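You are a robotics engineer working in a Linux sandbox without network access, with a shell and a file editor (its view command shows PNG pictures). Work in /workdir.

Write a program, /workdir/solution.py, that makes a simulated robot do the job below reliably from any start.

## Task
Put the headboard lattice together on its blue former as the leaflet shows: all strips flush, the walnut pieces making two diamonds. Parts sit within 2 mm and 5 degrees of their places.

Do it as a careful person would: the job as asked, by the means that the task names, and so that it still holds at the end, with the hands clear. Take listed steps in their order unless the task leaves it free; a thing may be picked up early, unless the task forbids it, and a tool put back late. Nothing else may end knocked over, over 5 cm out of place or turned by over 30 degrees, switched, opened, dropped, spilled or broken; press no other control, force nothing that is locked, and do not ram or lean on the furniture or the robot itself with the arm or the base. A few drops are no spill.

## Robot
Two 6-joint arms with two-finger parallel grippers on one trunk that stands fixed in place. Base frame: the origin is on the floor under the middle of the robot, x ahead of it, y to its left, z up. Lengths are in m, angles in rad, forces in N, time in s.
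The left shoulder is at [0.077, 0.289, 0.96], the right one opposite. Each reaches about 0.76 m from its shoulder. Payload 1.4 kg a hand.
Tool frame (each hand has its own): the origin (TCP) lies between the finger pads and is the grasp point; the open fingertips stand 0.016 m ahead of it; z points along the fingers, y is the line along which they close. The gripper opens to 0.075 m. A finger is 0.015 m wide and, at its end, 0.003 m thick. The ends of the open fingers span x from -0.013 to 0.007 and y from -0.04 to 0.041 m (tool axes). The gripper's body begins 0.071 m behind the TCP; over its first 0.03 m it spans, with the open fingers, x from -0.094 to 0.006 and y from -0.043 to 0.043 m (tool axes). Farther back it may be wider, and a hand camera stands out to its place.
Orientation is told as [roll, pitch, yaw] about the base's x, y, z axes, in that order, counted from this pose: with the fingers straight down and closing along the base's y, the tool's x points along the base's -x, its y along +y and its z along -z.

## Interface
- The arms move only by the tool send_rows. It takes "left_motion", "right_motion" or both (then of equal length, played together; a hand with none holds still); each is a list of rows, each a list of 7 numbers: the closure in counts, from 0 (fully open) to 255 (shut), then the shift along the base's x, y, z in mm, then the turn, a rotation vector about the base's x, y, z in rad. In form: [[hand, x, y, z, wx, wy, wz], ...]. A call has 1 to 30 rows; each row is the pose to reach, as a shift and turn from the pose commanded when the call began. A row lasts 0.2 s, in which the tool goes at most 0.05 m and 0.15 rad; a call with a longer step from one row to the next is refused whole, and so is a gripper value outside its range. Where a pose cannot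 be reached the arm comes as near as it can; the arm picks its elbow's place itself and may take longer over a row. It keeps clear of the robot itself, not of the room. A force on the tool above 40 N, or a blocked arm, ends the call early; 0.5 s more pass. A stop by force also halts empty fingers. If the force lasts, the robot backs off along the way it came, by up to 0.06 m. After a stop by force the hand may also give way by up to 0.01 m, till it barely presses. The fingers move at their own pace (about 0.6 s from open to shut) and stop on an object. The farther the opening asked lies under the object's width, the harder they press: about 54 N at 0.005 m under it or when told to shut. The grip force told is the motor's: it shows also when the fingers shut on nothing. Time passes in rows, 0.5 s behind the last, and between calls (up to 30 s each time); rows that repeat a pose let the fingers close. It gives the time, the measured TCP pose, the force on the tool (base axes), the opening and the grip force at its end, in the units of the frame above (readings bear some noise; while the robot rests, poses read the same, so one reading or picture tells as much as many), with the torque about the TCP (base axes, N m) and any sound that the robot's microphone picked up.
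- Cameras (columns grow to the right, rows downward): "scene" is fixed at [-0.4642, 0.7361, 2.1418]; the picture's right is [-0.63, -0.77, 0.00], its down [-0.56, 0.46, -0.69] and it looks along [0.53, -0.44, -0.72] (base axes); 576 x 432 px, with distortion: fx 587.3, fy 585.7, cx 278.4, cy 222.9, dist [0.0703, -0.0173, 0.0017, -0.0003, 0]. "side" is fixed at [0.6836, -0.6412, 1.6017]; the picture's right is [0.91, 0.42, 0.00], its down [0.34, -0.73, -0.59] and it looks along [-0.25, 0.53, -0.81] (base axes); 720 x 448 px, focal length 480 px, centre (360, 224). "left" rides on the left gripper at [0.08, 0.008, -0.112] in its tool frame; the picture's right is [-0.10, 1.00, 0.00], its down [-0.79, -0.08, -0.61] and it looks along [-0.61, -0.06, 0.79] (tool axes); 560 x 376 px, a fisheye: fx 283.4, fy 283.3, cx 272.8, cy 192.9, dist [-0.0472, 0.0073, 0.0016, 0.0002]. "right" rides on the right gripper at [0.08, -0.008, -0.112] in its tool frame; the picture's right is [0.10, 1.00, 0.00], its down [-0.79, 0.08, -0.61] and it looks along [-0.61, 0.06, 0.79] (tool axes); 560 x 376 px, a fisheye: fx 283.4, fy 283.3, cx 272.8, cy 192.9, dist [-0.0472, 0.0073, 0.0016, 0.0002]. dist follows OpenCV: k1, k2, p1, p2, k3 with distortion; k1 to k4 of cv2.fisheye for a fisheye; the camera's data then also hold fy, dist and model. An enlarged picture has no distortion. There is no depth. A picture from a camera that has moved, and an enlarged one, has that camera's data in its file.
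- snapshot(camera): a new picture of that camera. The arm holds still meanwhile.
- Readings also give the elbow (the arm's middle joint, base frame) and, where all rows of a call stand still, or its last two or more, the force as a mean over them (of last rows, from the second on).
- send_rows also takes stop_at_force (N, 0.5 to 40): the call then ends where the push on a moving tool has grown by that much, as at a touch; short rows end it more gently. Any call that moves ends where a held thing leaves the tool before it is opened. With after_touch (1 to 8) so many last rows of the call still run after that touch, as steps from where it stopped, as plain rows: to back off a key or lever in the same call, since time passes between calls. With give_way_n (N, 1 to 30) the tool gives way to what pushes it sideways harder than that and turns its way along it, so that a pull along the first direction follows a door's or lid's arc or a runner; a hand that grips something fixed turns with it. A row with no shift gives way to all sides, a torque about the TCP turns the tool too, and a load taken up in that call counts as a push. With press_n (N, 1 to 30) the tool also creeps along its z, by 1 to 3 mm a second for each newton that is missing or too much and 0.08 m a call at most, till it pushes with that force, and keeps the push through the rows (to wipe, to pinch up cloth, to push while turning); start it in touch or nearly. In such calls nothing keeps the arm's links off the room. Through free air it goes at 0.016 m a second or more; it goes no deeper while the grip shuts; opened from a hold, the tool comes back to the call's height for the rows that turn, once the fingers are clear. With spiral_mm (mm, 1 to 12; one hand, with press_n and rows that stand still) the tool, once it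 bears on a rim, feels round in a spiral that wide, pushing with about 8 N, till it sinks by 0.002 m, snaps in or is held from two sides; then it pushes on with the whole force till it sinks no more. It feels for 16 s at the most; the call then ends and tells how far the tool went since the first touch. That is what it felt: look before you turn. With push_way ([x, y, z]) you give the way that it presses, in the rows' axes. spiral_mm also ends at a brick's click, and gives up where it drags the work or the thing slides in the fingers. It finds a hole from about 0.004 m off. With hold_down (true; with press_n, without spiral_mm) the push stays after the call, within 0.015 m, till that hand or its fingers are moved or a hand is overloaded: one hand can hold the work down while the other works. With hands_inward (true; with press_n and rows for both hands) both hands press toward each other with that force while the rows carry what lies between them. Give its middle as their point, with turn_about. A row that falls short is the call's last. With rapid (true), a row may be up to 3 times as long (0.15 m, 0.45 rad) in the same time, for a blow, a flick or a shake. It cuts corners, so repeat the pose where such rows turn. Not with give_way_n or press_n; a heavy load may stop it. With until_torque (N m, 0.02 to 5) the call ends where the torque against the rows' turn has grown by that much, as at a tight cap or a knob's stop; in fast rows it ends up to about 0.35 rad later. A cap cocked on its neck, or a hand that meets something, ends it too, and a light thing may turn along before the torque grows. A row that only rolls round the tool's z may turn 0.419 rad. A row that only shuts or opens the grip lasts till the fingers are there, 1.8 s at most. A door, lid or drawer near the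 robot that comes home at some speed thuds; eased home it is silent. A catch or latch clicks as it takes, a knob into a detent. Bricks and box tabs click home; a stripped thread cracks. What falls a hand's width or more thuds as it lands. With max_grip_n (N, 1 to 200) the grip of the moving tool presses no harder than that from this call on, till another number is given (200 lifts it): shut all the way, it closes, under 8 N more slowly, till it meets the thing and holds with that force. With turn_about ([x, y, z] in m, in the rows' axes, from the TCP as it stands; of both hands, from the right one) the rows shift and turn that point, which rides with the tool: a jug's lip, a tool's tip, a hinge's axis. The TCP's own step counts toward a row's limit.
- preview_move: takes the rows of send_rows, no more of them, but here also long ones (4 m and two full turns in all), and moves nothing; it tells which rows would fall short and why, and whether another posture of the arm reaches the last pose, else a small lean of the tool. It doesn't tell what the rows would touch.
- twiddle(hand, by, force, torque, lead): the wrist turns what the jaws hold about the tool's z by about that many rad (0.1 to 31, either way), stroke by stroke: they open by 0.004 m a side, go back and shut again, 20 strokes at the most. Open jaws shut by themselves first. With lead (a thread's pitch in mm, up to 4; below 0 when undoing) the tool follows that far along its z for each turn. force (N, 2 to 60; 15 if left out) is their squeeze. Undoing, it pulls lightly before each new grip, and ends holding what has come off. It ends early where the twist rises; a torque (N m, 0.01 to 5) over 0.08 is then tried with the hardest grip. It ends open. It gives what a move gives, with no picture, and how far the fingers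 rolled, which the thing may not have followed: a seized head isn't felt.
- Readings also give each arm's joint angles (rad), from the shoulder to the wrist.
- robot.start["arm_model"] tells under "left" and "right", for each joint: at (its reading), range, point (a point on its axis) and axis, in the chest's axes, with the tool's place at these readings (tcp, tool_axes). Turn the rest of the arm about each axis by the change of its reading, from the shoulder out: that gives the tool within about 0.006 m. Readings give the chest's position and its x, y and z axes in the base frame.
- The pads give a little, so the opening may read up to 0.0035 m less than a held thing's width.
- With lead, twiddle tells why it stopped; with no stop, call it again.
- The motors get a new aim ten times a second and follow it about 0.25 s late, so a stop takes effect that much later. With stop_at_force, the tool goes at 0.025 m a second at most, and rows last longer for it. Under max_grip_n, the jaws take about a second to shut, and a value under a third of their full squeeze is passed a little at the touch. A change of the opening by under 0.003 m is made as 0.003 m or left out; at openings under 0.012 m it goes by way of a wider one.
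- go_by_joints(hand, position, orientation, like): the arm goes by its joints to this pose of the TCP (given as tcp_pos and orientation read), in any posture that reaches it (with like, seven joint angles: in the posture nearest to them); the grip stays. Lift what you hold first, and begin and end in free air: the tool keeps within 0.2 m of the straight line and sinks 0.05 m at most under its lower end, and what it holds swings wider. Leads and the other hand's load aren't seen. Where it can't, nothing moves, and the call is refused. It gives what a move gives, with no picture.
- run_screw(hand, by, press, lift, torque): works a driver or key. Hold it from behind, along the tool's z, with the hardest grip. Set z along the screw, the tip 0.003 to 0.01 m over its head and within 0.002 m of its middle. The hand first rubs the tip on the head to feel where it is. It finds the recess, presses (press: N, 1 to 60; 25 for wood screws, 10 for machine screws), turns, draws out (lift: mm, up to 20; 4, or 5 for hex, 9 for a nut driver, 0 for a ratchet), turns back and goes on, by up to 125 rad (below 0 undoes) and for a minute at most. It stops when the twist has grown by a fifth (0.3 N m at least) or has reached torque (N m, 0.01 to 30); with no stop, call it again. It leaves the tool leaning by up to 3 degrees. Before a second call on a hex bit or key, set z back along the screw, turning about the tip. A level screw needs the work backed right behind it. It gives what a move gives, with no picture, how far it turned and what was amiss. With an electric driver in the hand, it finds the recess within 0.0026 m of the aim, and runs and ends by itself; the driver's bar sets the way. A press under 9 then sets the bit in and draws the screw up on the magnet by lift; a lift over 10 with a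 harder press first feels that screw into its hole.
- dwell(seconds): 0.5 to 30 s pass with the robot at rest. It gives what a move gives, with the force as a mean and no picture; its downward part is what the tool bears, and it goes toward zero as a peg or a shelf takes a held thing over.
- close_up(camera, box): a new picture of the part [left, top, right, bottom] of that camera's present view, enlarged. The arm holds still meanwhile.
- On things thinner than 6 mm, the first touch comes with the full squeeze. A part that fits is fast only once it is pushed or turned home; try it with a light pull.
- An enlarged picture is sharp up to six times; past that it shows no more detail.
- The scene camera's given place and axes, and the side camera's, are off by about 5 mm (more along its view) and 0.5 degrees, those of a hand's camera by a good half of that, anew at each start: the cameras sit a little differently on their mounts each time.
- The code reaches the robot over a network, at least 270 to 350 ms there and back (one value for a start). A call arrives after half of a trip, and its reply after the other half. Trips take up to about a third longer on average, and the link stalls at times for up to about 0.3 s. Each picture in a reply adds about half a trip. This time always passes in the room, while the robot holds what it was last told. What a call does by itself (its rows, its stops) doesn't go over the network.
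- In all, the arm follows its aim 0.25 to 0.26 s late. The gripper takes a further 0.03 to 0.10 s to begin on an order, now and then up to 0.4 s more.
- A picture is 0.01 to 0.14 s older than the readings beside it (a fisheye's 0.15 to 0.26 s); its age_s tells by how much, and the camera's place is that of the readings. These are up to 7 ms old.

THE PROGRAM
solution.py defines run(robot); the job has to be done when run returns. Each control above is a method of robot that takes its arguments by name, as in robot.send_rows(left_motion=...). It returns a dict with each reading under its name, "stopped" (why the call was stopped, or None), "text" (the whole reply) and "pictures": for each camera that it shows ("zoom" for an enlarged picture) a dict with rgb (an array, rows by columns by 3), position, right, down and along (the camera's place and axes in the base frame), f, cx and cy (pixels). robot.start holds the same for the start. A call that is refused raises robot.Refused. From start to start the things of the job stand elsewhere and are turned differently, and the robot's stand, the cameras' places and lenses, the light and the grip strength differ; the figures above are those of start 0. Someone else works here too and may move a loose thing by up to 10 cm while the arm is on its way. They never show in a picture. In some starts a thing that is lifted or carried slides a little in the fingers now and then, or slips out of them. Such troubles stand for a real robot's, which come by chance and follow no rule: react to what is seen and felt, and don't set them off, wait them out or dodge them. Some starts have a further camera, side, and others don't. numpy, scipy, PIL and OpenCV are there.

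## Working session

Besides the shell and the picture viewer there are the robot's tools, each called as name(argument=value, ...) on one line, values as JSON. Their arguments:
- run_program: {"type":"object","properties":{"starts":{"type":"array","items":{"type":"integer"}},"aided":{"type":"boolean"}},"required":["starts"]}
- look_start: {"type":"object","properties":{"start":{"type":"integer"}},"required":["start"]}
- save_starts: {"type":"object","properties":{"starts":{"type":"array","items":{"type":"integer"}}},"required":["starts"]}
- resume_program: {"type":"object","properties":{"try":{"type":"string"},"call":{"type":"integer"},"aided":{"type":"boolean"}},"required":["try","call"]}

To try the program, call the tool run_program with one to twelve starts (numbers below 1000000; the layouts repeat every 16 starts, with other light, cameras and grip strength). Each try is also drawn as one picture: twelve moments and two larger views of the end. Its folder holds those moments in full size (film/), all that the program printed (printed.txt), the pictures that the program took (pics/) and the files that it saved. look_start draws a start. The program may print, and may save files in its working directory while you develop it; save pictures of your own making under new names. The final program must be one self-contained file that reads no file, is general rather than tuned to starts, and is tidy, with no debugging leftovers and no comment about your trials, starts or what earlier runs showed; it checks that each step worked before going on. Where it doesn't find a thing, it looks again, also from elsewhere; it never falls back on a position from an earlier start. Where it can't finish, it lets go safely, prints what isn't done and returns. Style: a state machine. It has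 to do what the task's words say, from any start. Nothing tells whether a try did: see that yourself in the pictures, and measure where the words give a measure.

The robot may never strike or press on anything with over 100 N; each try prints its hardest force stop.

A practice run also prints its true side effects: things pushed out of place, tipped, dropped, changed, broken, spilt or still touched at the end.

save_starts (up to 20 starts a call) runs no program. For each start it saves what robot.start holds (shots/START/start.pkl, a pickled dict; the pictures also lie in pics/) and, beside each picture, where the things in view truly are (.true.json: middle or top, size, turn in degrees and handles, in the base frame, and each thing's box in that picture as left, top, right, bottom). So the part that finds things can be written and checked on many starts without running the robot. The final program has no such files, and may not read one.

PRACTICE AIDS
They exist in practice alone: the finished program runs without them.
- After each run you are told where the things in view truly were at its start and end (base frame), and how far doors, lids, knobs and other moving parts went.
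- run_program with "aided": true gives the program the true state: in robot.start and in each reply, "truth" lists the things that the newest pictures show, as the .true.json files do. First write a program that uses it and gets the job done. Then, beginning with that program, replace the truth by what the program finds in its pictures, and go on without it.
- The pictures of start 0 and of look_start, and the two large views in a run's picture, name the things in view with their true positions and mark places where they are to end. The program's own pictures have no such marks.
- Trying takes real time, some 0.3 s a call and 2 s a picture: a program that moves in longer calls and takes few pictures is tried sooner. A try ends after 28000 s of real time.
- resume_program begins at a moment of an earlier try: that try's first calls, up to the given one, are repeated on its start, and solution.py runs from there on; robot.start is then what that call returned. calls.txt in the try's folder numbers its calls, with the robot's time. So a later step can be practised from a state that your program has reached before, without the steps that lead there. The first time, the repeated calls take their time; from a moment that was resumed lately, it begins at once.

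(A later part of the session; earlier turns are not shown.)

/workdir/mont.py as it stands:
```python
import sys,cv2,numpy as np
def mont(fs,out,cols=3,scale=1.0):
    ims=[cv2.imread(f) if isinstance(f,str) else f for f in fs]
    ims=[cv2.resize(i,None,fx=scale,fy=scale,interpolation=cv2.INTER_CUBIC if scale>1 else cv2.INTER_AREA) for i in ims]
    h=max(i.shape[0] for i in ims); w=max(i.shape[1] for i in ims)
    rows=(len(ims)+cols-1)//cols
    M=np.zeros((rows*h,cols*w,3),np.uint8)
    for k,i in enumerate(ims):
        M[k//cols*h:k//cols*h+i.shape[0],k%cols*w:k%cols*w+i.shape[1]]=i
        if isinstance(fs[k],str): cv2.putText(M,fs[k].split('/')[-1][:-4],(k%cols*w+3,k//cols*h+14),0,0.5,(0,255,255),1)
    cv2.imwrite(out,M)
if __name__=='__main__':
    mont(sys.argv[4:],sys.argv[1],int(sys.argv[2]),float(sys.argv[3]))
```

resume_program(try="023_start6", call=308)

```text
start 6: the program ran to its end; ended at 850 s after 36 calls; force stops 0; side effects: la brace2 is still touched; picture: runs/024_start6/film.png
truly, at the start (base frame, m): long lattice strip middle [0.35, 0.05, 0.749], turned -90.0 degrees; long lattice strip middle [0.391, 0.05, 0.749], turned -90.0 degrees; long lattice strip middle [0.432, 0.05, 0.749], turned -90.0 degrees; short lattice strip middle [0.5, 0.266, 0.749], turned -90.0 degrees; short lattice strip middle [0.5, 0.306, 0.749], turned -90.0 degrees; short lattice strip middle [0.5, 0.346, 0.749], turned -90.0 degrees; short lattice strip middle [0.5, 0.386, 0.749], turned -90.0 degrees; short lattice strip middle [0.5, 0.426, 0.749], turned -90.0 degrees; walnut diagonal middle [0.377, -0.177, 0.749], turned 5.0 degrees; walnut diagonal middle [0.588, -0.17, 0.749], turned 4.0 degrees; walnut diagonal middle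 [0.353, -0.262, 0.749], turned -71.0 degrees; walnut diagonal middle [0.471, -0.29, 0.749], turned 67.0 degrees; walnut diagonal middle [0.566, -0.256, 0.749], turned -38.0 degrees; walnut diagonal middle [0.56, -0.206, 0.749], turned 0.0 degrees; walnut diagonal middle [0.561, -0.324, 0.74], turned 165.0 degrees; walnut diagonal middle [0.646, -0.254, 0.749], turned 103.0 degrees
truly, at the end (base frame, m): long lattice strip middle [0.542, 0.049, 0.774], turned -90.0 degrees; long lattice strip middle [0.402, 0.048, 0.774], turned -90.0 degrees; long lattice strip middle [0.472, 0.049, 0.774], turned -89.0 degrees; short lattice strip middle [0.472, 0.049, 0.774], turned -90.0 degrees; short lattice strip middle [0.472, 0.119, 0.774], turned -90.0 degrees; short lattice strip middle [0.473, -0.021, 0.774], turned -90.0 degrees; short lattice strip middle [0.471, 0.189, 0.774], turned -90.0 degrees; short lattice strip middle [0.473, -0.091, 0.774], turned -90.0 degrees; walnut diagonal middle [0.376, -0.177, 0.749], turned 5.0 degrees; walnut diagonal middle [0.587, -0.17, 0.749], turned 4.0 degrees; walnut diagonal middle [0.436, -0.056, 0.794], turned 136.0 degrees; walnut diagonal middle [0.47, -0.29, 0.749], turned 67.0 degrees; walnut diagonal middle [0.565, -0.256, 0.749], turned -38.0 degrees; walnut diagonal middle [0.559, -0.206, 0.749], turned 0.0 degrees; walnut diagonal middle [0.561, -0.324, 0.74], turned 165.0 degrees; walnut diagonal middle [0.645, -0.254, 0.749], turned 103.0 degrees
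```

```bash
cd /workdir; cut -c1-130 runs/024*/out.txt; python dev/show.py 024:6 3 1 0 - 316 318 320
```

```text
(1, 1)
#311  look  x-11.7 A -1.3  39.6 B -2.3  45.7 r  0.7  q 0.86 0.82 dF [-5.   3.7  0.2] dH -0.0 0.2 0.4 | -0.0 -0.3 -0.1
#315  play  x  2.0 A -1.6  14.8 B -3.2  20.2 r -3.3  f -2.9 -1.6 -0.1
#317  play  x  1.7 A -1.5  14.5 B -0.3  18.1 r -3.5  f -1.3 -0.4  0.3
#319  play  x  0.8 A -1.0  13.2 B -0.7  15.5 r -0.7  f  0.0  3.4  0.6
#321  play  x  0.7 A -1.1  23.8 B -0.8  26.9 r -0.3  f -0.3  0.1 -1.0
(1, -1)
#323  look  x -3.3 A  1.4  43.6 B -0.3  50.7 r  0.5  q 0.88 0.91 dF [0.3 0.3 0.1] dH -0.2 0.1 0.2 | 0.0 -0.2 -0.2
#325  play  x  1.5 A  0.6  13.5 B -1.4  18.3 r -2.8  f -2.8 -0.2  0.6
#326  play  x  1.3 A -0.5   6.3 B  0.6   9.3 r -3.2  f -1.1 -2.3  0.2
#327  play  x -1.3 A  0.5   1.0 B  0.5   3.2 r -0.2  f -0.7  3.0  0.3
#328  play  x -0.9 A -0.4  15.4 B -0.4  18.7 r -0.4  f  0.1  0.2 -1.1
(-1, 1)
#330  look  x -8.3 A -0.3  44.0 B -2.7  48.0 r  0.2  q 0.85 0.87 dF [ 0.6 -1.1  0.3] dH -0.0 0.2 -0.4 | -0.0 -0.4 -0.3
#334  play  x  4.0 A  0.3  16.8 B -1.8  21.5 r -3.3  f -2.3  2.4 -0.1
#335  play  x  2.9 A -0.5  12.4 B  0.8  15.8 r -3.3  f -0.3 -1.9 -0.1
#336  play  x -0.0 A  0.1  11.0 B  0.2  13.5 r -0.1  f -0.4  2.5  0.2
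#337  play  x -0.5 A  0.7  23.4 B  0.5  27.5 r -0.1  f  0.5 -2.4 -0.7
(-1, -1)
#339  look  x -5.0 A -1.1  41.8 B -2.8  47.3 r -0.1  q 0.84 0.82 dF [-0.6  0.5  0.2] dH -0.1 0.1 0.2 | -0.0 -0.1 -0.0
#341  play  x  4.8 A -0.1  13.8 B -1.7  19.1 r -2.8  f -1.7 -0.1  0.4
#342  play  x  4.3 A -0.6  10.0 B  1.5  14.0 r -3.3  f -1.0 -1.2  0.5
#343  play  x  1.0 A -0.1   3.0 B  0.3   5.8 r -0.2  f  0.6  3.1 -0.0
#344  play  x  0.4 A -0.6  18.9 B -0.5  22.7 r -0.5  f -0.2 -1.3 -1.0
```

View /workdir/v/a.png

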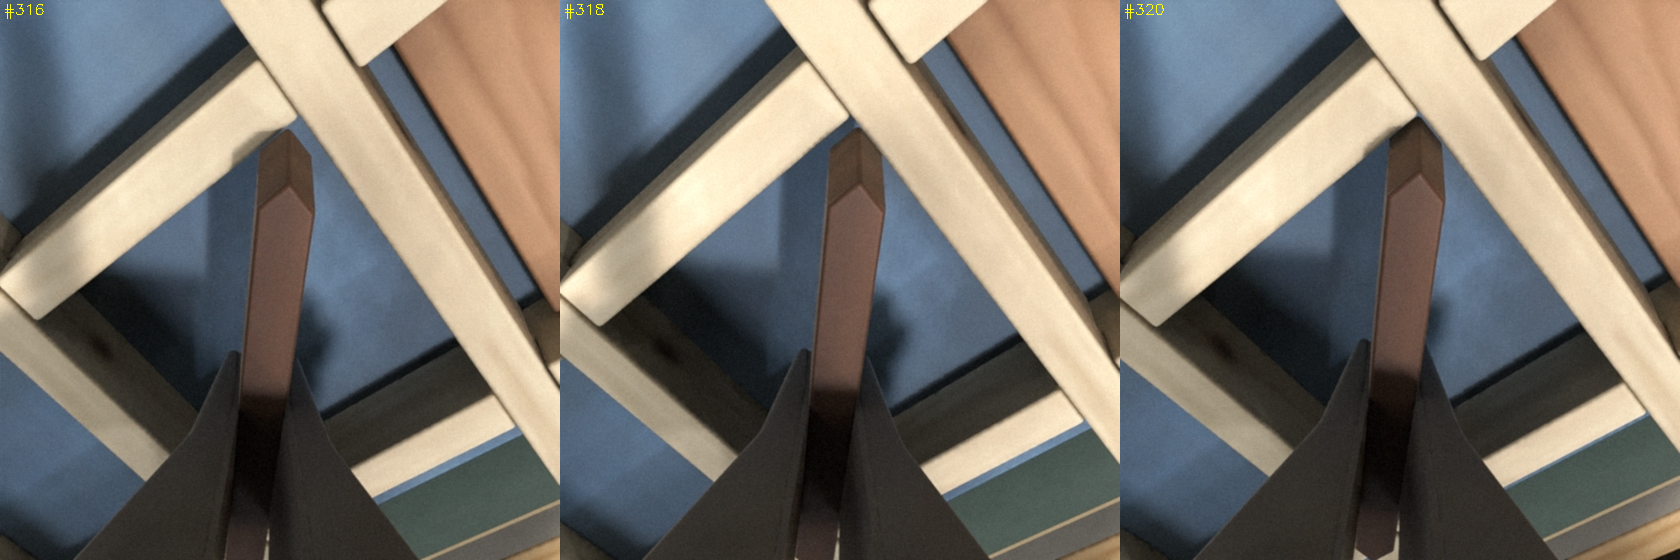

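```bash
cd /workdir; python dev/show.py 023:10 3 1 1.4 - 33 35 37 40 116
```

```text
(no output)
```

View /workdir/v/a.png

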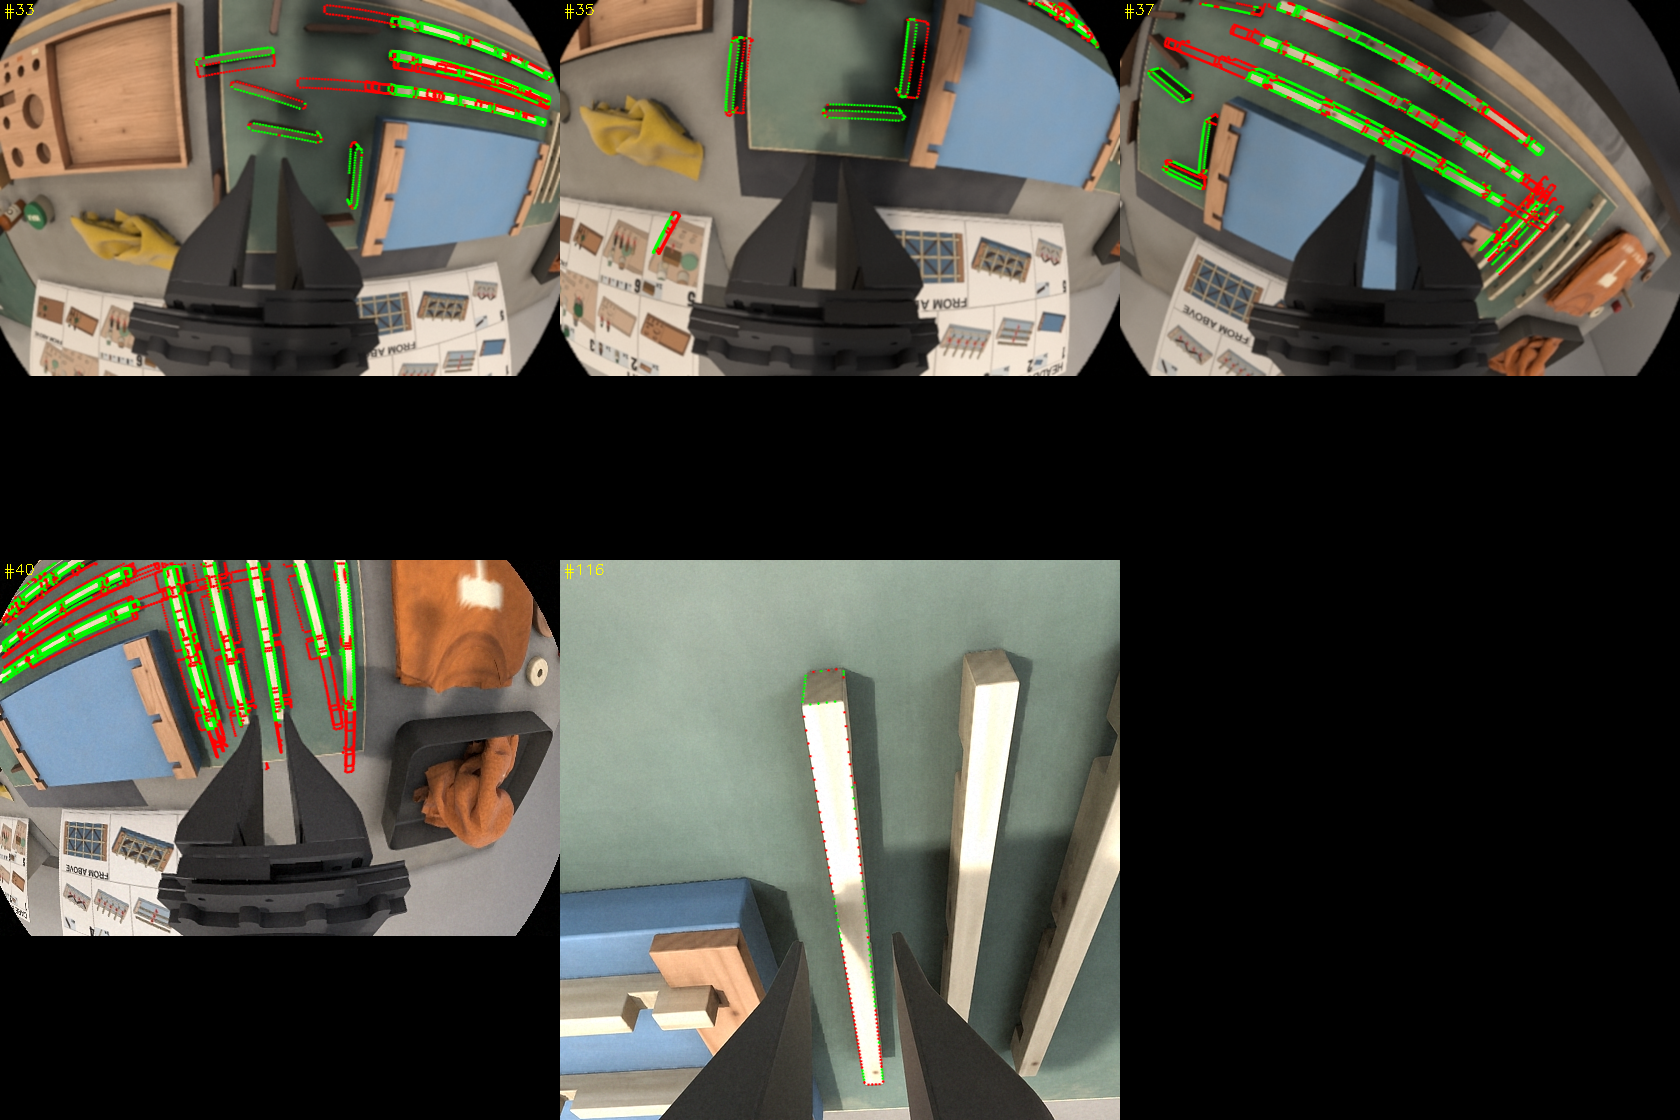

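```bash
cd /workdir && wc -l src/*.py && cat src/a_geom.py src/b_shapes.py
```

```text
  106 src/a_geom.py
  132 src/b_shapes.py
  276 src/c_vision.py
  230 src/d_arm.py
   70 src/e_cal.py
  119 src/f_scene.py
  146 src/g_seat.py
  230 src/h_plan.py
  304 src/i_job.py
 1613 total
import collections
import enum
import functools
import itertools
import types

import cv2
import numpy as np
from scipy.optimize import least_squares
from scipy.spatial import ConvexHull
from scipy.spatial.transform import Rotation

MM = 1e-3
DEG = np.pi / 180
X, Y, Z = np.eye(3)


class Trouble(Exception):
    """A step did not work out."""


# ---------------------------------------------------------------- geometry

def rot(vector):
    return cv2.Rodrigues(np.asarray(vector, float))[0]


def rotvec(matrix):
    return Rotation.from_matrix(matrix).as_rotvec()


def frame(turn=np.eye(3), place=(0, 0, 0)):
    pose = np.eye(4)
    pose[:3, :3], pose[:3, 3] = turn, place
    return pose


def shift(vector):
    return frame(place=vector)


def turn_about(vector, point=(0, 0, 0)):
    turn = rot(vector)
    return frame(turn, point - turn @ point)


def inv(pose):
    return frame(pose[:3, :3].T, -pose[:3, :3].T @ pose[:3, 3])


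def apply(pose, points):
    return np.asarray(points) @ pose[:3, :3].T + pose[:3, 3]


def unit(vectors):
    return vectors / (np.linalg.norm(vectors, axis=-1, keepdims=True) + 1e-12)


def angle_about(axis, start, end):
    """The turn about an axis that brings one direction toward another."""
    return np.arctan2(np.linalg.det([axis, start, end]), start @ end - (axis @ start) * (axis @ end))


def nearest_turn(matrix):
    left, _, right = np.linalg.svd(matrix)
    return left @ right


def gap(pose, goal):
    """The shift and the turn (six numbers) that lead from one pose to another."""
    return np.r_[goal[:3, 3] - pose[:3, 3], rotvec(goal[:3, :3] @ pose[:3, :3].T)]


def moved(pose, step):
    """The pose after such a shift and turn."""
    return frame(rot(step[3:]) @ pose[:3, :3], pose[:3, 3] + step[:3])


def apart(pose, other):
    """How far apart two poses are, with turns counted at a lever of 0.12 m."""
    step = gap(pose, other)
    return max(np.linalg.norm(step[:3]), 0.12 * np.linalg.norm(step[3:]))


def line(start, goal, pace):
    """Poses on the straight way to a goal, at most pace apart."""
    step, count = gap(start, goal), int(np.ceil(apart(start, goal) / pace - 1e-6))
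    return [moved(start, step * (i + 1) / count) for i in range(count)]


def level(place, yaw=0.0):
    return frame(rot(Z * yaw), place)


def yaw_of(pose):
    return np.arctan2(pose[1, 0], pose[0, 0])


def hand_pose(place, yaw=0.0, lean=0.0, roll=0.0):
    """Fingers down at a place, then rolled, leant forward and turned to a heading."""
    return frame(rot(Z * yaw) @ rot(-Y * lean) @ rot(X * roll) @ np.diag([-1.0, 1, -1]), place)


END_FOR_END = (np.eye(4), level((0, 0, 0), np.pi))



# ---------------------------------------------------------------- shapes (sizes in mm)

OTHER, BLUE, COMB, PALE, WALNUT, GREEN, HAND = range(7)
PITCH, NOTCH, HEIGHT = 70, 10.5, 20


class Shape:
    """Convex solids for casting rays at, and points along the edges for fitting."""

    def __init__(self):
        self.faces, self.stuff, self.corners = [], [], np.zeros((0, 3))
        self.points, self.ways = np.zeros((0, 3)), np.zeros((0, 3))

    def solid(self, corners, stuff):
        corners = np.array(corners, float) * MM
        faces = np.unique(ConvexHull(corners).equations.round(7), axis=0)
        self.faces.append(np.resize(faces, (8, 4)))
        self.stuff.append(stuff)
        self.corners = np.vstack([self.corners, corners])

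    def box(self, xs, ys, zs, stuff):
        self.solid(list(itertools.product(xs, ys, zs)), stuff)

    def outline(self, polygon, axis, low, high):
        """Adds the edges of a polygon drawn out along an axis; returns its corners."""
        a, b = (np.insert(np.array(polygon, float), axis, end, 1) for end in (low, high))
        for i in range(len(a)):
            for start, end in ((a[i - 1], a[i]), (b[i - 1], b[i]), (a[i], b[i])):
                length = np.linalg.norm(end - start)
                count = max(1, round((length - 2) / (2 if length < 30 else 3.2)))
                along = 1 + (length - 2) * (np.arange(count) + 0.5) / count
                way = (end - start) / length
                self.points = np.vstack([self.points, (start + along[:, None] * way) * MM])
                self.ways = np.vstack([self.ways, np.tile(way, (count, 1))])
        return np.vstack([a, b])


def teeth(length, notches, width):
    """From where to where the wood stands between evenly spaced notches."""
    middles = (np.arange(notches) - (notches - 1) / 2) * PITCH
    ends = np.r_[-length / 2, np.c_[middles - width / 2, middles + width / 2].ravel(), length / 2]
    return ends.reshape(-1, 2)


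def toothed(spans, root, tip, back):
    """The polygon of a comb-like profile."""
    zigzag = [p for a, b in spans for p in ((a, root), (a, tip), (b, tip), (b, root))]
    return [(spans[-1][1], back), (spans[0][0], back)] + zigzag[1:-1]


def strip_shape(length, notches, side):
    shape, spans, top = Shape(), teeth(length, notches, NOTCH), side * HEIGHT / 2
    shape.box((-length / 2, length / 2), (-5, 5), (-top, 0), PALE)
    for span in spans:
        shape.box(span, (-5, 5), (0, top), PALE)
    shape.outline(toothed(spans, 0, top, -top), 1, -5, 5)
    return shape


def diagonal_shape(length=84, width=8):
    shape, a, b = Shape(), length / 2, width / 2
    polygon = [(a, 0), (a - b, b), (b - a, b), (-a, 0), (b - a, -b), (a - b, -b)]
    shape.solid(shape.outline(polygon, 2, -HEIGHT / 2, HEIGHT / 2), WALNUT)
    return shape


def former_shape():
    """The origin is the middle of the plate's top; the combs lie at both ends of y."""
    shape, spans = Shape(), teeth(187.6, 3, 10.8)
    shape.solid(shape.outline([(-95, -180), (95, -180), (95, 180), (-95, 180)], 2, -24, 0), BLUE)
    for end in (1, -1):
        tip, root, back = end * 150.2, end * 165.5, end * 180
        shape.box((spans[0][0], spans[-1][1]), (root, back), (0, 9), COMB)
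        for span in spans:
            shape.box(span, (tip, root), (0, 9), COMB)
        shape.outline(toothed(spans, root, tip, back), 2, 0, 9)
    return shape


@functools.cache
def hand_shape(opening):
    """A little more than the gripper hides; the origin lies between the fingertips."""
    shape, half = Shape(), opening / MM / 2
    sections = [(1.5, -6.5, 4), (-20, -22.5, 8), (-75, -75, 32)]
    for side, part in itertools.product((1, -1), (sections[:2], sections[1:])):
        shape.solid([(x, side * (half + y), z) for z, back, thick in part
                     for x in (7.5, back) for y in (-1.5, thick)], HAND)
    shape.box((-95, 9), (-60, 60), (-130, -74), HAND)
    return shape


class Kind:
    def __init__(self, name, shape, length, width, bearing):
        self.name, self.shape, self.stuff = name, shape, shape.stuff[0]
        self.length, self.width, self.bearing = length * MM, width * MM, bearing * MM


LONG = Kind("long strip", strip_shape(330, 5, 1), 330, 10, 165)
SHORT = Kind("short strip", strip_shape(190, 3, -1), 190, 10, 70)
DIAGONAL = Kind("walnut piece", diagonal_shape(), 84, 8, 42)
FORMER = former_shape()


def cast(bodies, rays):
    """Distance, material and surface normal where rays from the origin first meet a body."""
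    far = 9.0
    distance, stuff, normal = np.full(len(rays), far), np.zeros(len(rays), int), np.zeros_like(rays)
    for shape, pose in bodies:
        near = np.flatnonzero(pierce_box(shape.corners.min(0), shape.corners.max(0), pose, rays))
        if not len(near):
            continue
        faces = np.array(shape.faces)
        normals = faces[..., :3] @ pose[:3, :3].T
        slope = np.tensordot(rays[near], normals, (1, 2)) + 1e-12
        depth = (normals @ pose[:3, 3] - faces[..., 3]) / slope
        enter, leave = np.where(slope < 0, depth, -far), np.where(slope > 0, depth, far).min(2)
        face, enter = enter.argmax(2), enter.max(2)
        enter = np.where((enter > 0) & (enter < leave), enter, far)
        solid = enter.argmin(1)
        rows = np.flatnonzero(enter.min(1) < distance[near])
        solid, hit = solid[rows], near[rows]
        distance[hit], stuff[hit] = enter[rows, solid], np.array(shape.stuff)[solid]
        normal[hit] = normals[solid, face[rows, solid]]
    return distance, stuff, normal


def pierce_box(low, high, pose, rays):
    origin, ways = inv(pose)[:3, 3], rays @ pose[:3, :3] + 1e-12
    a, b = (low - origin) / ways, (high - origin) / ways
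    return np.minimum(a, b).max(1) <= np.maximum(a, b).min(1)
```

```bash
cd /workdir && cat src/c_vision.py
```

```text
# ---------------------------------------------------------------- vision

# log(red / green) and log(blue / green) of each material
CHROMA = {BLUE: (-0.27, 0.22), COMB: (0.21, -0.21), PALE: (0.02, -0.115),
          WALNUT: (0.19, -0.14), GREEN: (-0.17, -0.05), HAND: (-0.02, 0.02)}
FISHEYE_FOCAL = 283


class Lens:
    """A hand camera's fisheye, or the plain lens of an enlarged picture."""

    def __init__(self, data):
        self.fisheye = data.get("model") == "fisheye"
        self.focal = np.array([data["f"], data.get("fy", data["f"])])
        self.centre = np.array([data["cx"], data["cy"]]) - 0.5 * self.fisheye
        self.series = np.r_[data["dist"][3::-1], 1] if self.fisheye else None

    def project(self, points):
        if not self.fisheye:
            return points[..., :2] / np.maximum(points[..., 2:], 1e-6) * self.focal + self.centre
        radius = np.hypot(points[..., 0], points[..., 1]) + 1e-12
        angle = np.arctan2(radius, points[..., 2])
        bent = angle * np.polyval(self.series, angle ** 2)
        return points[..., :2] * (bent / radius)[..., None] * self.focal + self.centre


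class Picture:
    """A hand camera's picture, with the camera's pose and what the gripper hides."""

    def __init__(self, rgb, lens, pose, hand, cast_of_light):
        self.rgb, self.lens, self.pose, self.hand = rgb, lens, pose, hand
        self.colour = cv2.GaussianBlur(rgb.astype(np.float32), (0, 0), 0.7)
        red, green, blue = np.moveaxis(np.log(self.colour + 8), 2, 0)
        tone = np.dstack([red - green - cast_of_light[0], blue - green - cast_of_light[1], green])
        self.tone = tone.astype(np.float32)
        lit = cv2.blur(self.colour.max(2), (3, 3)) > 3
        self.lit = cv2.erode(lit.astype(np.uint8), np.ones((7, 7)), borderValue=0)

    def local(self, bodies):
        """Bodies in the camera's frame."""
        return [(shape, inv(self.pose) @ pose) for shape, pose in bodies]

    @staticmethod
    def read(image, pixels):
        flat = pixels.reshape(-1, pixels.shape[-2], 2).astype(np.float32)
        values = cv2.remap(image, flat, None, cv2.INTER_LINEAR, borderMode=cv2.BORDER_REPLICATE)
        return values.reshape(pixels.shape[:-1] + image.shape[2:])

    def in_view(self, points):
        return (points[..., 2] > 0.02) & (self.read(self.lit, self.lens.project(points)) > 0)

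    def plan_view(self, points, known=()):
        """The tones at a grid of points, and what the gripper and known bodies show there."""
        points = apply(inv(self.pose), points)
        stuff = cast(self.local([self.hand, *known]), unit(points.reshape(-1, 3)))[1].reshape(points.shape[:-1])
        return self.read(self.tone, self.lens.project(points)), np.where(self.in_view(points), stuff, HAND)


def materials(tone):
    """The chance of each material for pixels of these tones."""
    score = np.full(tone.shape[:-1] + (7,), -4.5, np.float32)
    for stuff, (red, blue) in CHROMA.items():
        score[..., stuff] = -((tone[..., 0] - red) ** 2 + (tone[..., 1] - blue) ** 2) / (2 * 0.05 ** 2)
    score[..., COMB] -= 6 * np.maximum(4.4 - tone[..., 2], 0)
    score[..., PALE] -= 6 * np.maximum(3.9 - tone[..., 2], 0)
    score[..., WALNUT] -= 8 * np.maximum(tone[..., 2] - 4.6, 0)
    score[..., HAND] -= 10 * np.maximum(tone[..., 2] - 5.3, 0)
    chance = np.exp(score - score.max(-1, keepdims=True))
    return chance / chance.sum(-1, keepdims=True)


class Edges:
    """The points of a model's edges that should show in a picture."""

    def __init__(self, picture, bodies, others, every):
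        points = np.vstack([apply(pose, shape.points[::every]) for shape, pose in bodies])
        ways = np.vstack([shape.ways[::every] @ pose[:3, :3].T for shape, pose in bodies])
        keep = picture.in_view(points[None])[0]
        points, ways = points[keep], ways[keep]
        distance = np.linalg.norm(points, axis=1)
        across = np.cross(unit(points), ways)
        pixel = distance / picture.lens.focal[0]
        aside = unit(across) * pixel[:, None]
        before, after = (cast(bodies + others, unit(points + side * aside)) for side in (-1, 1))
        nearest = np.minimum(before[0], after[0])
        keep = ((nearest > distance - 0.8 * MM - 3 * pixel) & (nearest < distance + 10 * MM)
                & (np.linalg.norm(across, axis=1) > 0.3) & (before[1] != HAND) & (after[1] != HAND)
                & ((before[1] != after[1]) | ((before[2] * after[2]).sum(1) < 0.9)))
        self.points, self.before, self.after = points[keep], before[1][keep], after[1][keep]
        self.brighter = np.round((after[2] - before[2])[keep] @ picture.pose[2, :3])
        self.pixels = picture.lens.project(self.points)
        flow = np.stack([picture.lens.project(self.points + 1e-5 * axis) - self.pixels
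                         for axis in np.eye(3)], -1) / 1e-5
        self.along = unit(np.einsum("nij,nj->ni", flow, ways[keep]))
        normal = self.along[:, ::-1] * (-1, 1)
        rate = np.einsum("ni,nij->nj", normal, flow)
        side = np.sign((rate * across[keep]).sum(1))[:, None]
        self.normal, self.rate = normal * side, rate * side

    def search(self, picture, radius):
        """How far off (px) the picture has each edge, and how sure that is."""
        close = radius < 6
        step = 0.5 if close else 1.0
        band = round(np.clip(radius / 3, 2, 5) / step)
        reach = int(radius / step) + band
        offsets = np.arange(-reach, reach + 1) * step
        lines = self.pixels[:, None] + offsets[:, None] * self.normal[:, None]
        lines = lines + np.multiply.outer((-1.2, 0, 1.2), self.along[:, None])
        chance = materials(picture.read(picture.tone, lines).mean(0))
        colour = picture.read(picture.colour, lines).mean(0)
        rows, inner = np.arange(len(colour)), np.arange(band, len(offsets) - band)
        first, second = chance[rows, :, self.before], chance[rows, :, self.after]
        first, second = (np.where(self.before[:, None] == OTHER, 1 - second, first),
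                         np.where(self.after[:, None] == OTHER, 1 - first, second))

        def means(values):
            total = np.cumsum(np.pad(values, ((0, 0), (1, 0))), 1) / band
            return total[:, inner] - total[:, inner - band], total[:, inner + band + 1] - total[:, inner + 1]

        change = -np.subtract(*means(second - first)) / 2
        lighter = -np.subtract(*means(np.log(colour[..., 1] + 8))) * self.brighter[:, None]
        crease = np.minimum(*means(first)) * np.where(self.brighter[:, None], np.clip(lighter / 0.4, 0, 1), 0.3 * close)
        score = np.where((self.before == self.after)[:, None], crease, 0.1 * close + np.clip(change, 0, 1))
        slope = np.linalg.norm(np.gradient(colour, step, axis=1), axis=2)
        peak = (slope[:, inner] >= slope[:, inner - 1]) & (slope[:, inner] > slope[:, inner + 1])
        contrast = np.minimum(slope[:, inner] / (colour[:, inner].mean(2) + 15) / 0.06, 1)
        score = score * contrast * peak * np.exp(-0.5 * (offsets[inner] / radius) ** 2)
        best, score = inner[score.argmax(1)], score.max(1)
        a, b, c = (slope[rows, best + k] for k in (-1, 0, 1))
        found = offsets[best] + step * np.clip((a - c) / (2 * (a - 2 * b + c) - 1e-9), -1, 1)
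        return found, np.where(score > 0.06, np.minimum(2 * score, 1), 0)


class Fit:
    """Moves a rigid group of (shape, pose in the group) until its edges lie on the picture's.

    doubt tells how far off the guess may be (shift and turn along the group's own axes),
    radius how far to search at first, in pixels of the fisheye.
    """

    def __init__(self, picture, group, guess, doubt, others=(), radius=12):
        others = picture.local([picture.hand, *others])
        start = pose = inv(picture.pose) @ guess
        axes = np.kron(np.eye(2), start[:3, :3])
        prior = axes @ np.diag(np.asarray(doubt, float) ** -2) @ axes.T
        self.pose, self.quality, self.count = guess, 0.0, 0
        widest = radius * picture.lens.focal[0] / FISHEYE_FOCAL
        for radius in np.geomspace(widest, 2, int(np.log(widest) / 0.45) + 1):
            edges = Edges(picture, [(shape, pose @ at) for shape, at in group], others, 2 if radius > 6 else 1)
            if len(edges.points) < 8:
                return
            found, sure = edges.search(picture, radius)
            rates = np.c_[edges.rate, np.cross(edges.points - pose[:3, 3], edges.rate)]
            step = np.zeros(6)
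            for scale in np.geomspace(radius, max(0.4, radius / 6), 6):
                weight = sure / (1 + ((rates @ step - found) / scale) ** 2) ** 2 / (2 * scale) ** 2
                self.information = rates.T @ (rates * weight[:, None])
                step = np.linalg.solve(self.information + prior,
                                       rates.T @ (weight * found) - prior @ gap(start, pose))
            pose = moved(pose, step)
        clear = (edges.before != edges.after) | (edges.brighter != 0)
        self.seen, self.pose = pose, picture.pose @ pose
        good = (sure * (np.abs(rates @ step - found) < (1 if picture.lens.fisheye else 1.5)))[clear]
        self.count, self.quality = good.sum(), good.sum() / max(clear.sum(), 8)
        self.pixels, self.good = edges.pixels[clear], good  # DEV


def grid_around(middle, half, cell):
    steps = np.arange(-half, half + cell / 2, cell)
    return np.stack(np.meshgrid(steps, steps, [0.0]), -1)[:, :, 0] + middle


def best_matches(evidence, grid, template, yaws, size, count):
    """The level poses at which template(along, across) agrees best with a plan view."""
    cell = grid[0, 1, 0] - grid[0, 0, 0]
    steps = np.arange(-round(size / cell), round(size / cell) + 1) * cell
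    xs, ys = np.meshgrid(steps, steps)
    best, heading = np.full(evidence.shape, -np.inf, np.float32), np.zeros(evidence.shape)
    for yaw in yaws:
        kernel = template(np.abs(xs * np.cos(yaw) + ys * np.sin(yaw)), np.abs(ys * np.cos(yaw) - xs * np.sin(yaw)))
        score = cv2.filter2D(evidence.astype(np.float32), -1, kernel.astype(np.float32), borderType=cv2.BORDER_CONSTANT)
        heading[score > best] = yaw
        best = np.maximum(best, score)
    matches = []
    for _ in range(count):
        at = np.unravel_index(best.argmax(), best.shape)
        matches.append((float(best[at]), level(grid[at], heading[at])))
        local = np.abs(apply(inv(matches[-1][1]), grid))
        best[(local[..., 0] < 0.7 * size) & (local[..., 1] < 12 * MM)] = -np.inf
    return matches


def spot_former(picture, height):
    """A rough pose of the former, or None."""
    grid = grid_around(np.array([0.5, 0.0, height]), 0.5, 5 * MM)
    tone, stuff = picture.plan_view(grid)

    def template(x, y):
        inside = (x < 0.095) & (y < 0.15)
        return inside / inside.sum()

    evidence = (1.5 * materials(tone)[..., BLUE] - 0.5) * (stuff != HAND)
    score, pose = best_matches(evidence, grid, template, np.arange(-90, 90, 4) * DEG, 0.18, 1)[0]
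    return pose if score > 0.3 else None


def spot_parts(picture, kind, middle, half, known):
    """Rough poses of bars of this kind's size and colour within a square."""
    grid = grid_around(middle, half, 2.5 * MM)
    tone, stuff = picture.plan_view(grid, known)
    evidence = materials(tone)[..., kind.stuff] * ~np.isin(stuff, (HAND, COMB, kind.stuff))
    if kind.stuff == PALE:
        evidence *= np.clip((tone[..., 2] - 4.7) / 0.3, 0, 1)

    def template(along, across):
        bar = (along < kind.length / 2) & (across < 4 * MM)
        flanks = (along < kind.length / 2) & (across > 15 * MM) & (across < 22 * MM)
        beyond = (along > kind.length / 2 + 8 * MM) & (along < kind.length / 2 + 25 * MM) & (across < 4 * MM)
        return bar / bar.sum() - 0.7 * flanks / flanks.sum() - 0.5 * beyond / beyond.sum()

    yaws = np.arange(-np.pi / 2, np.pi / 2, 8 * MM / kind.length)
    matches = best_matches(evidence, grid, template, yaws, kind.length / 2 + 25 * MM, 12)
    return [pose for score, pose in matches if score > 0.2]


def fit_loose(picture, kind, guess, known, radius=12):
    """Fits a part that may stand on the board or the bench, or lean from one to the other."""
    doubt = (0.01, 0.008, 0.008, 0.05, 0.1, 0.1) if kind is DIAGONAL else (0.01, 0.008, 0.008, 0.03, 0.03, 0.05)
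    return Fit(picture, [(kind.shape, np.eye(4))], guess, doubt, known, radius)


def end_marks(picture, kind, pose, known):
    """For each end of a part, how clearly its wood stops there (about 1), or nan where that is hidden."""
    marks, bodies = [], [*known, (kind.shape, pose)]
    for side in (1, -1):
        points = np.array([[(side * (kind.length / 2 + along * MM), y * MM, z * MM) for y in (-2, 2) for z in (-8, 0, 8)]
                           for along in (-14, -10, -6, 5, 8, 11)])
        tone, stuff = picture.plan_view(apply(pose, points), bodies)
        chance = materials(tone)
        wood = chance[..., kind.stuff] + chance[..., COMB]
        inner, outer = wood[:3][stuff[:3] == kind.stuff], wood[3:][~np.isin(stuff[3:], (HAND, COMB, kind.stuff))]
        marks.append(inner.mean() - outer.mean() if min(len(inner), len(outer)) > 2 else np.nan)
    return np.array(marks)


def find_parts(picture, kind, middle, half, known):
    """The fits of the whole parts of a kind around a point of the board, in whatever attitude."""
    fits, eye, share = [], picture.pose[:3, 3], 0.5 if kind is DIAGONAL else 1
    for spot in spot_parts(picture, kind, middle + Z * share * HEIGHT * MM, half, known):
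        tries = []
        for roll in (0, 90) if kind is DIAGONAL else (0, 90, -90, 180):
            height = HEIGHT * MM if roll % 180 == 0 else kind.width
            place = eye + (spot[:3, 3] - eye) * (middle[2] + share * height - eye[2]) / (spot[2, 3] - eye[2])
            guess = level((*place[:2], middle[2] + height / 2), yaw_of(spot)) @ frame(rot(X * roll * DEG))
            tries.append(fit_loose(picture, kind, guess, known))
        best = max(tries, key=lambda fit: fit.quality)
        fresh = all(np.linalg.norm(gap(fit.pose, best.pose)[:3]) > 0.01 for fit in fits)
        if fresh and best.quality > 0.42 and (end_marks(picture, kind, best.pose, known) > 0.45).all():
            fits.append(best)
    return fits


def spot_fingertip(picture, near):
    """The pixel of a dark fingertip that points up the picture before the blue plate, or None."""
    steps = np.arange(-22, 22, 0.25)
    pixels = np.stack(np.meshgrid(steps, steps), -1) + near
    blue = picture.read(picture.colour, pixels)[..., 2]
    dark, light = np.percentile(blue, (2, 60))
    _, labels = cv2.connectedComponents((blue < dark + 0.4 * (light - dark)).astype(np.uint8))
    rows, columns = np.nonzero(labels == np.bincount(labels[-1][labels[-1] > 0], minlength=2)[1:].argmax() + 1)
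    if light < 1.8 * dark or len(rows) < 400 or rows.min() < 8:
        return None
    top = rows < rows.min() + 12
    return pixels[rows[top], columns[top]].mean(0) if np.ptp(columns[top]) < 40 else None
```

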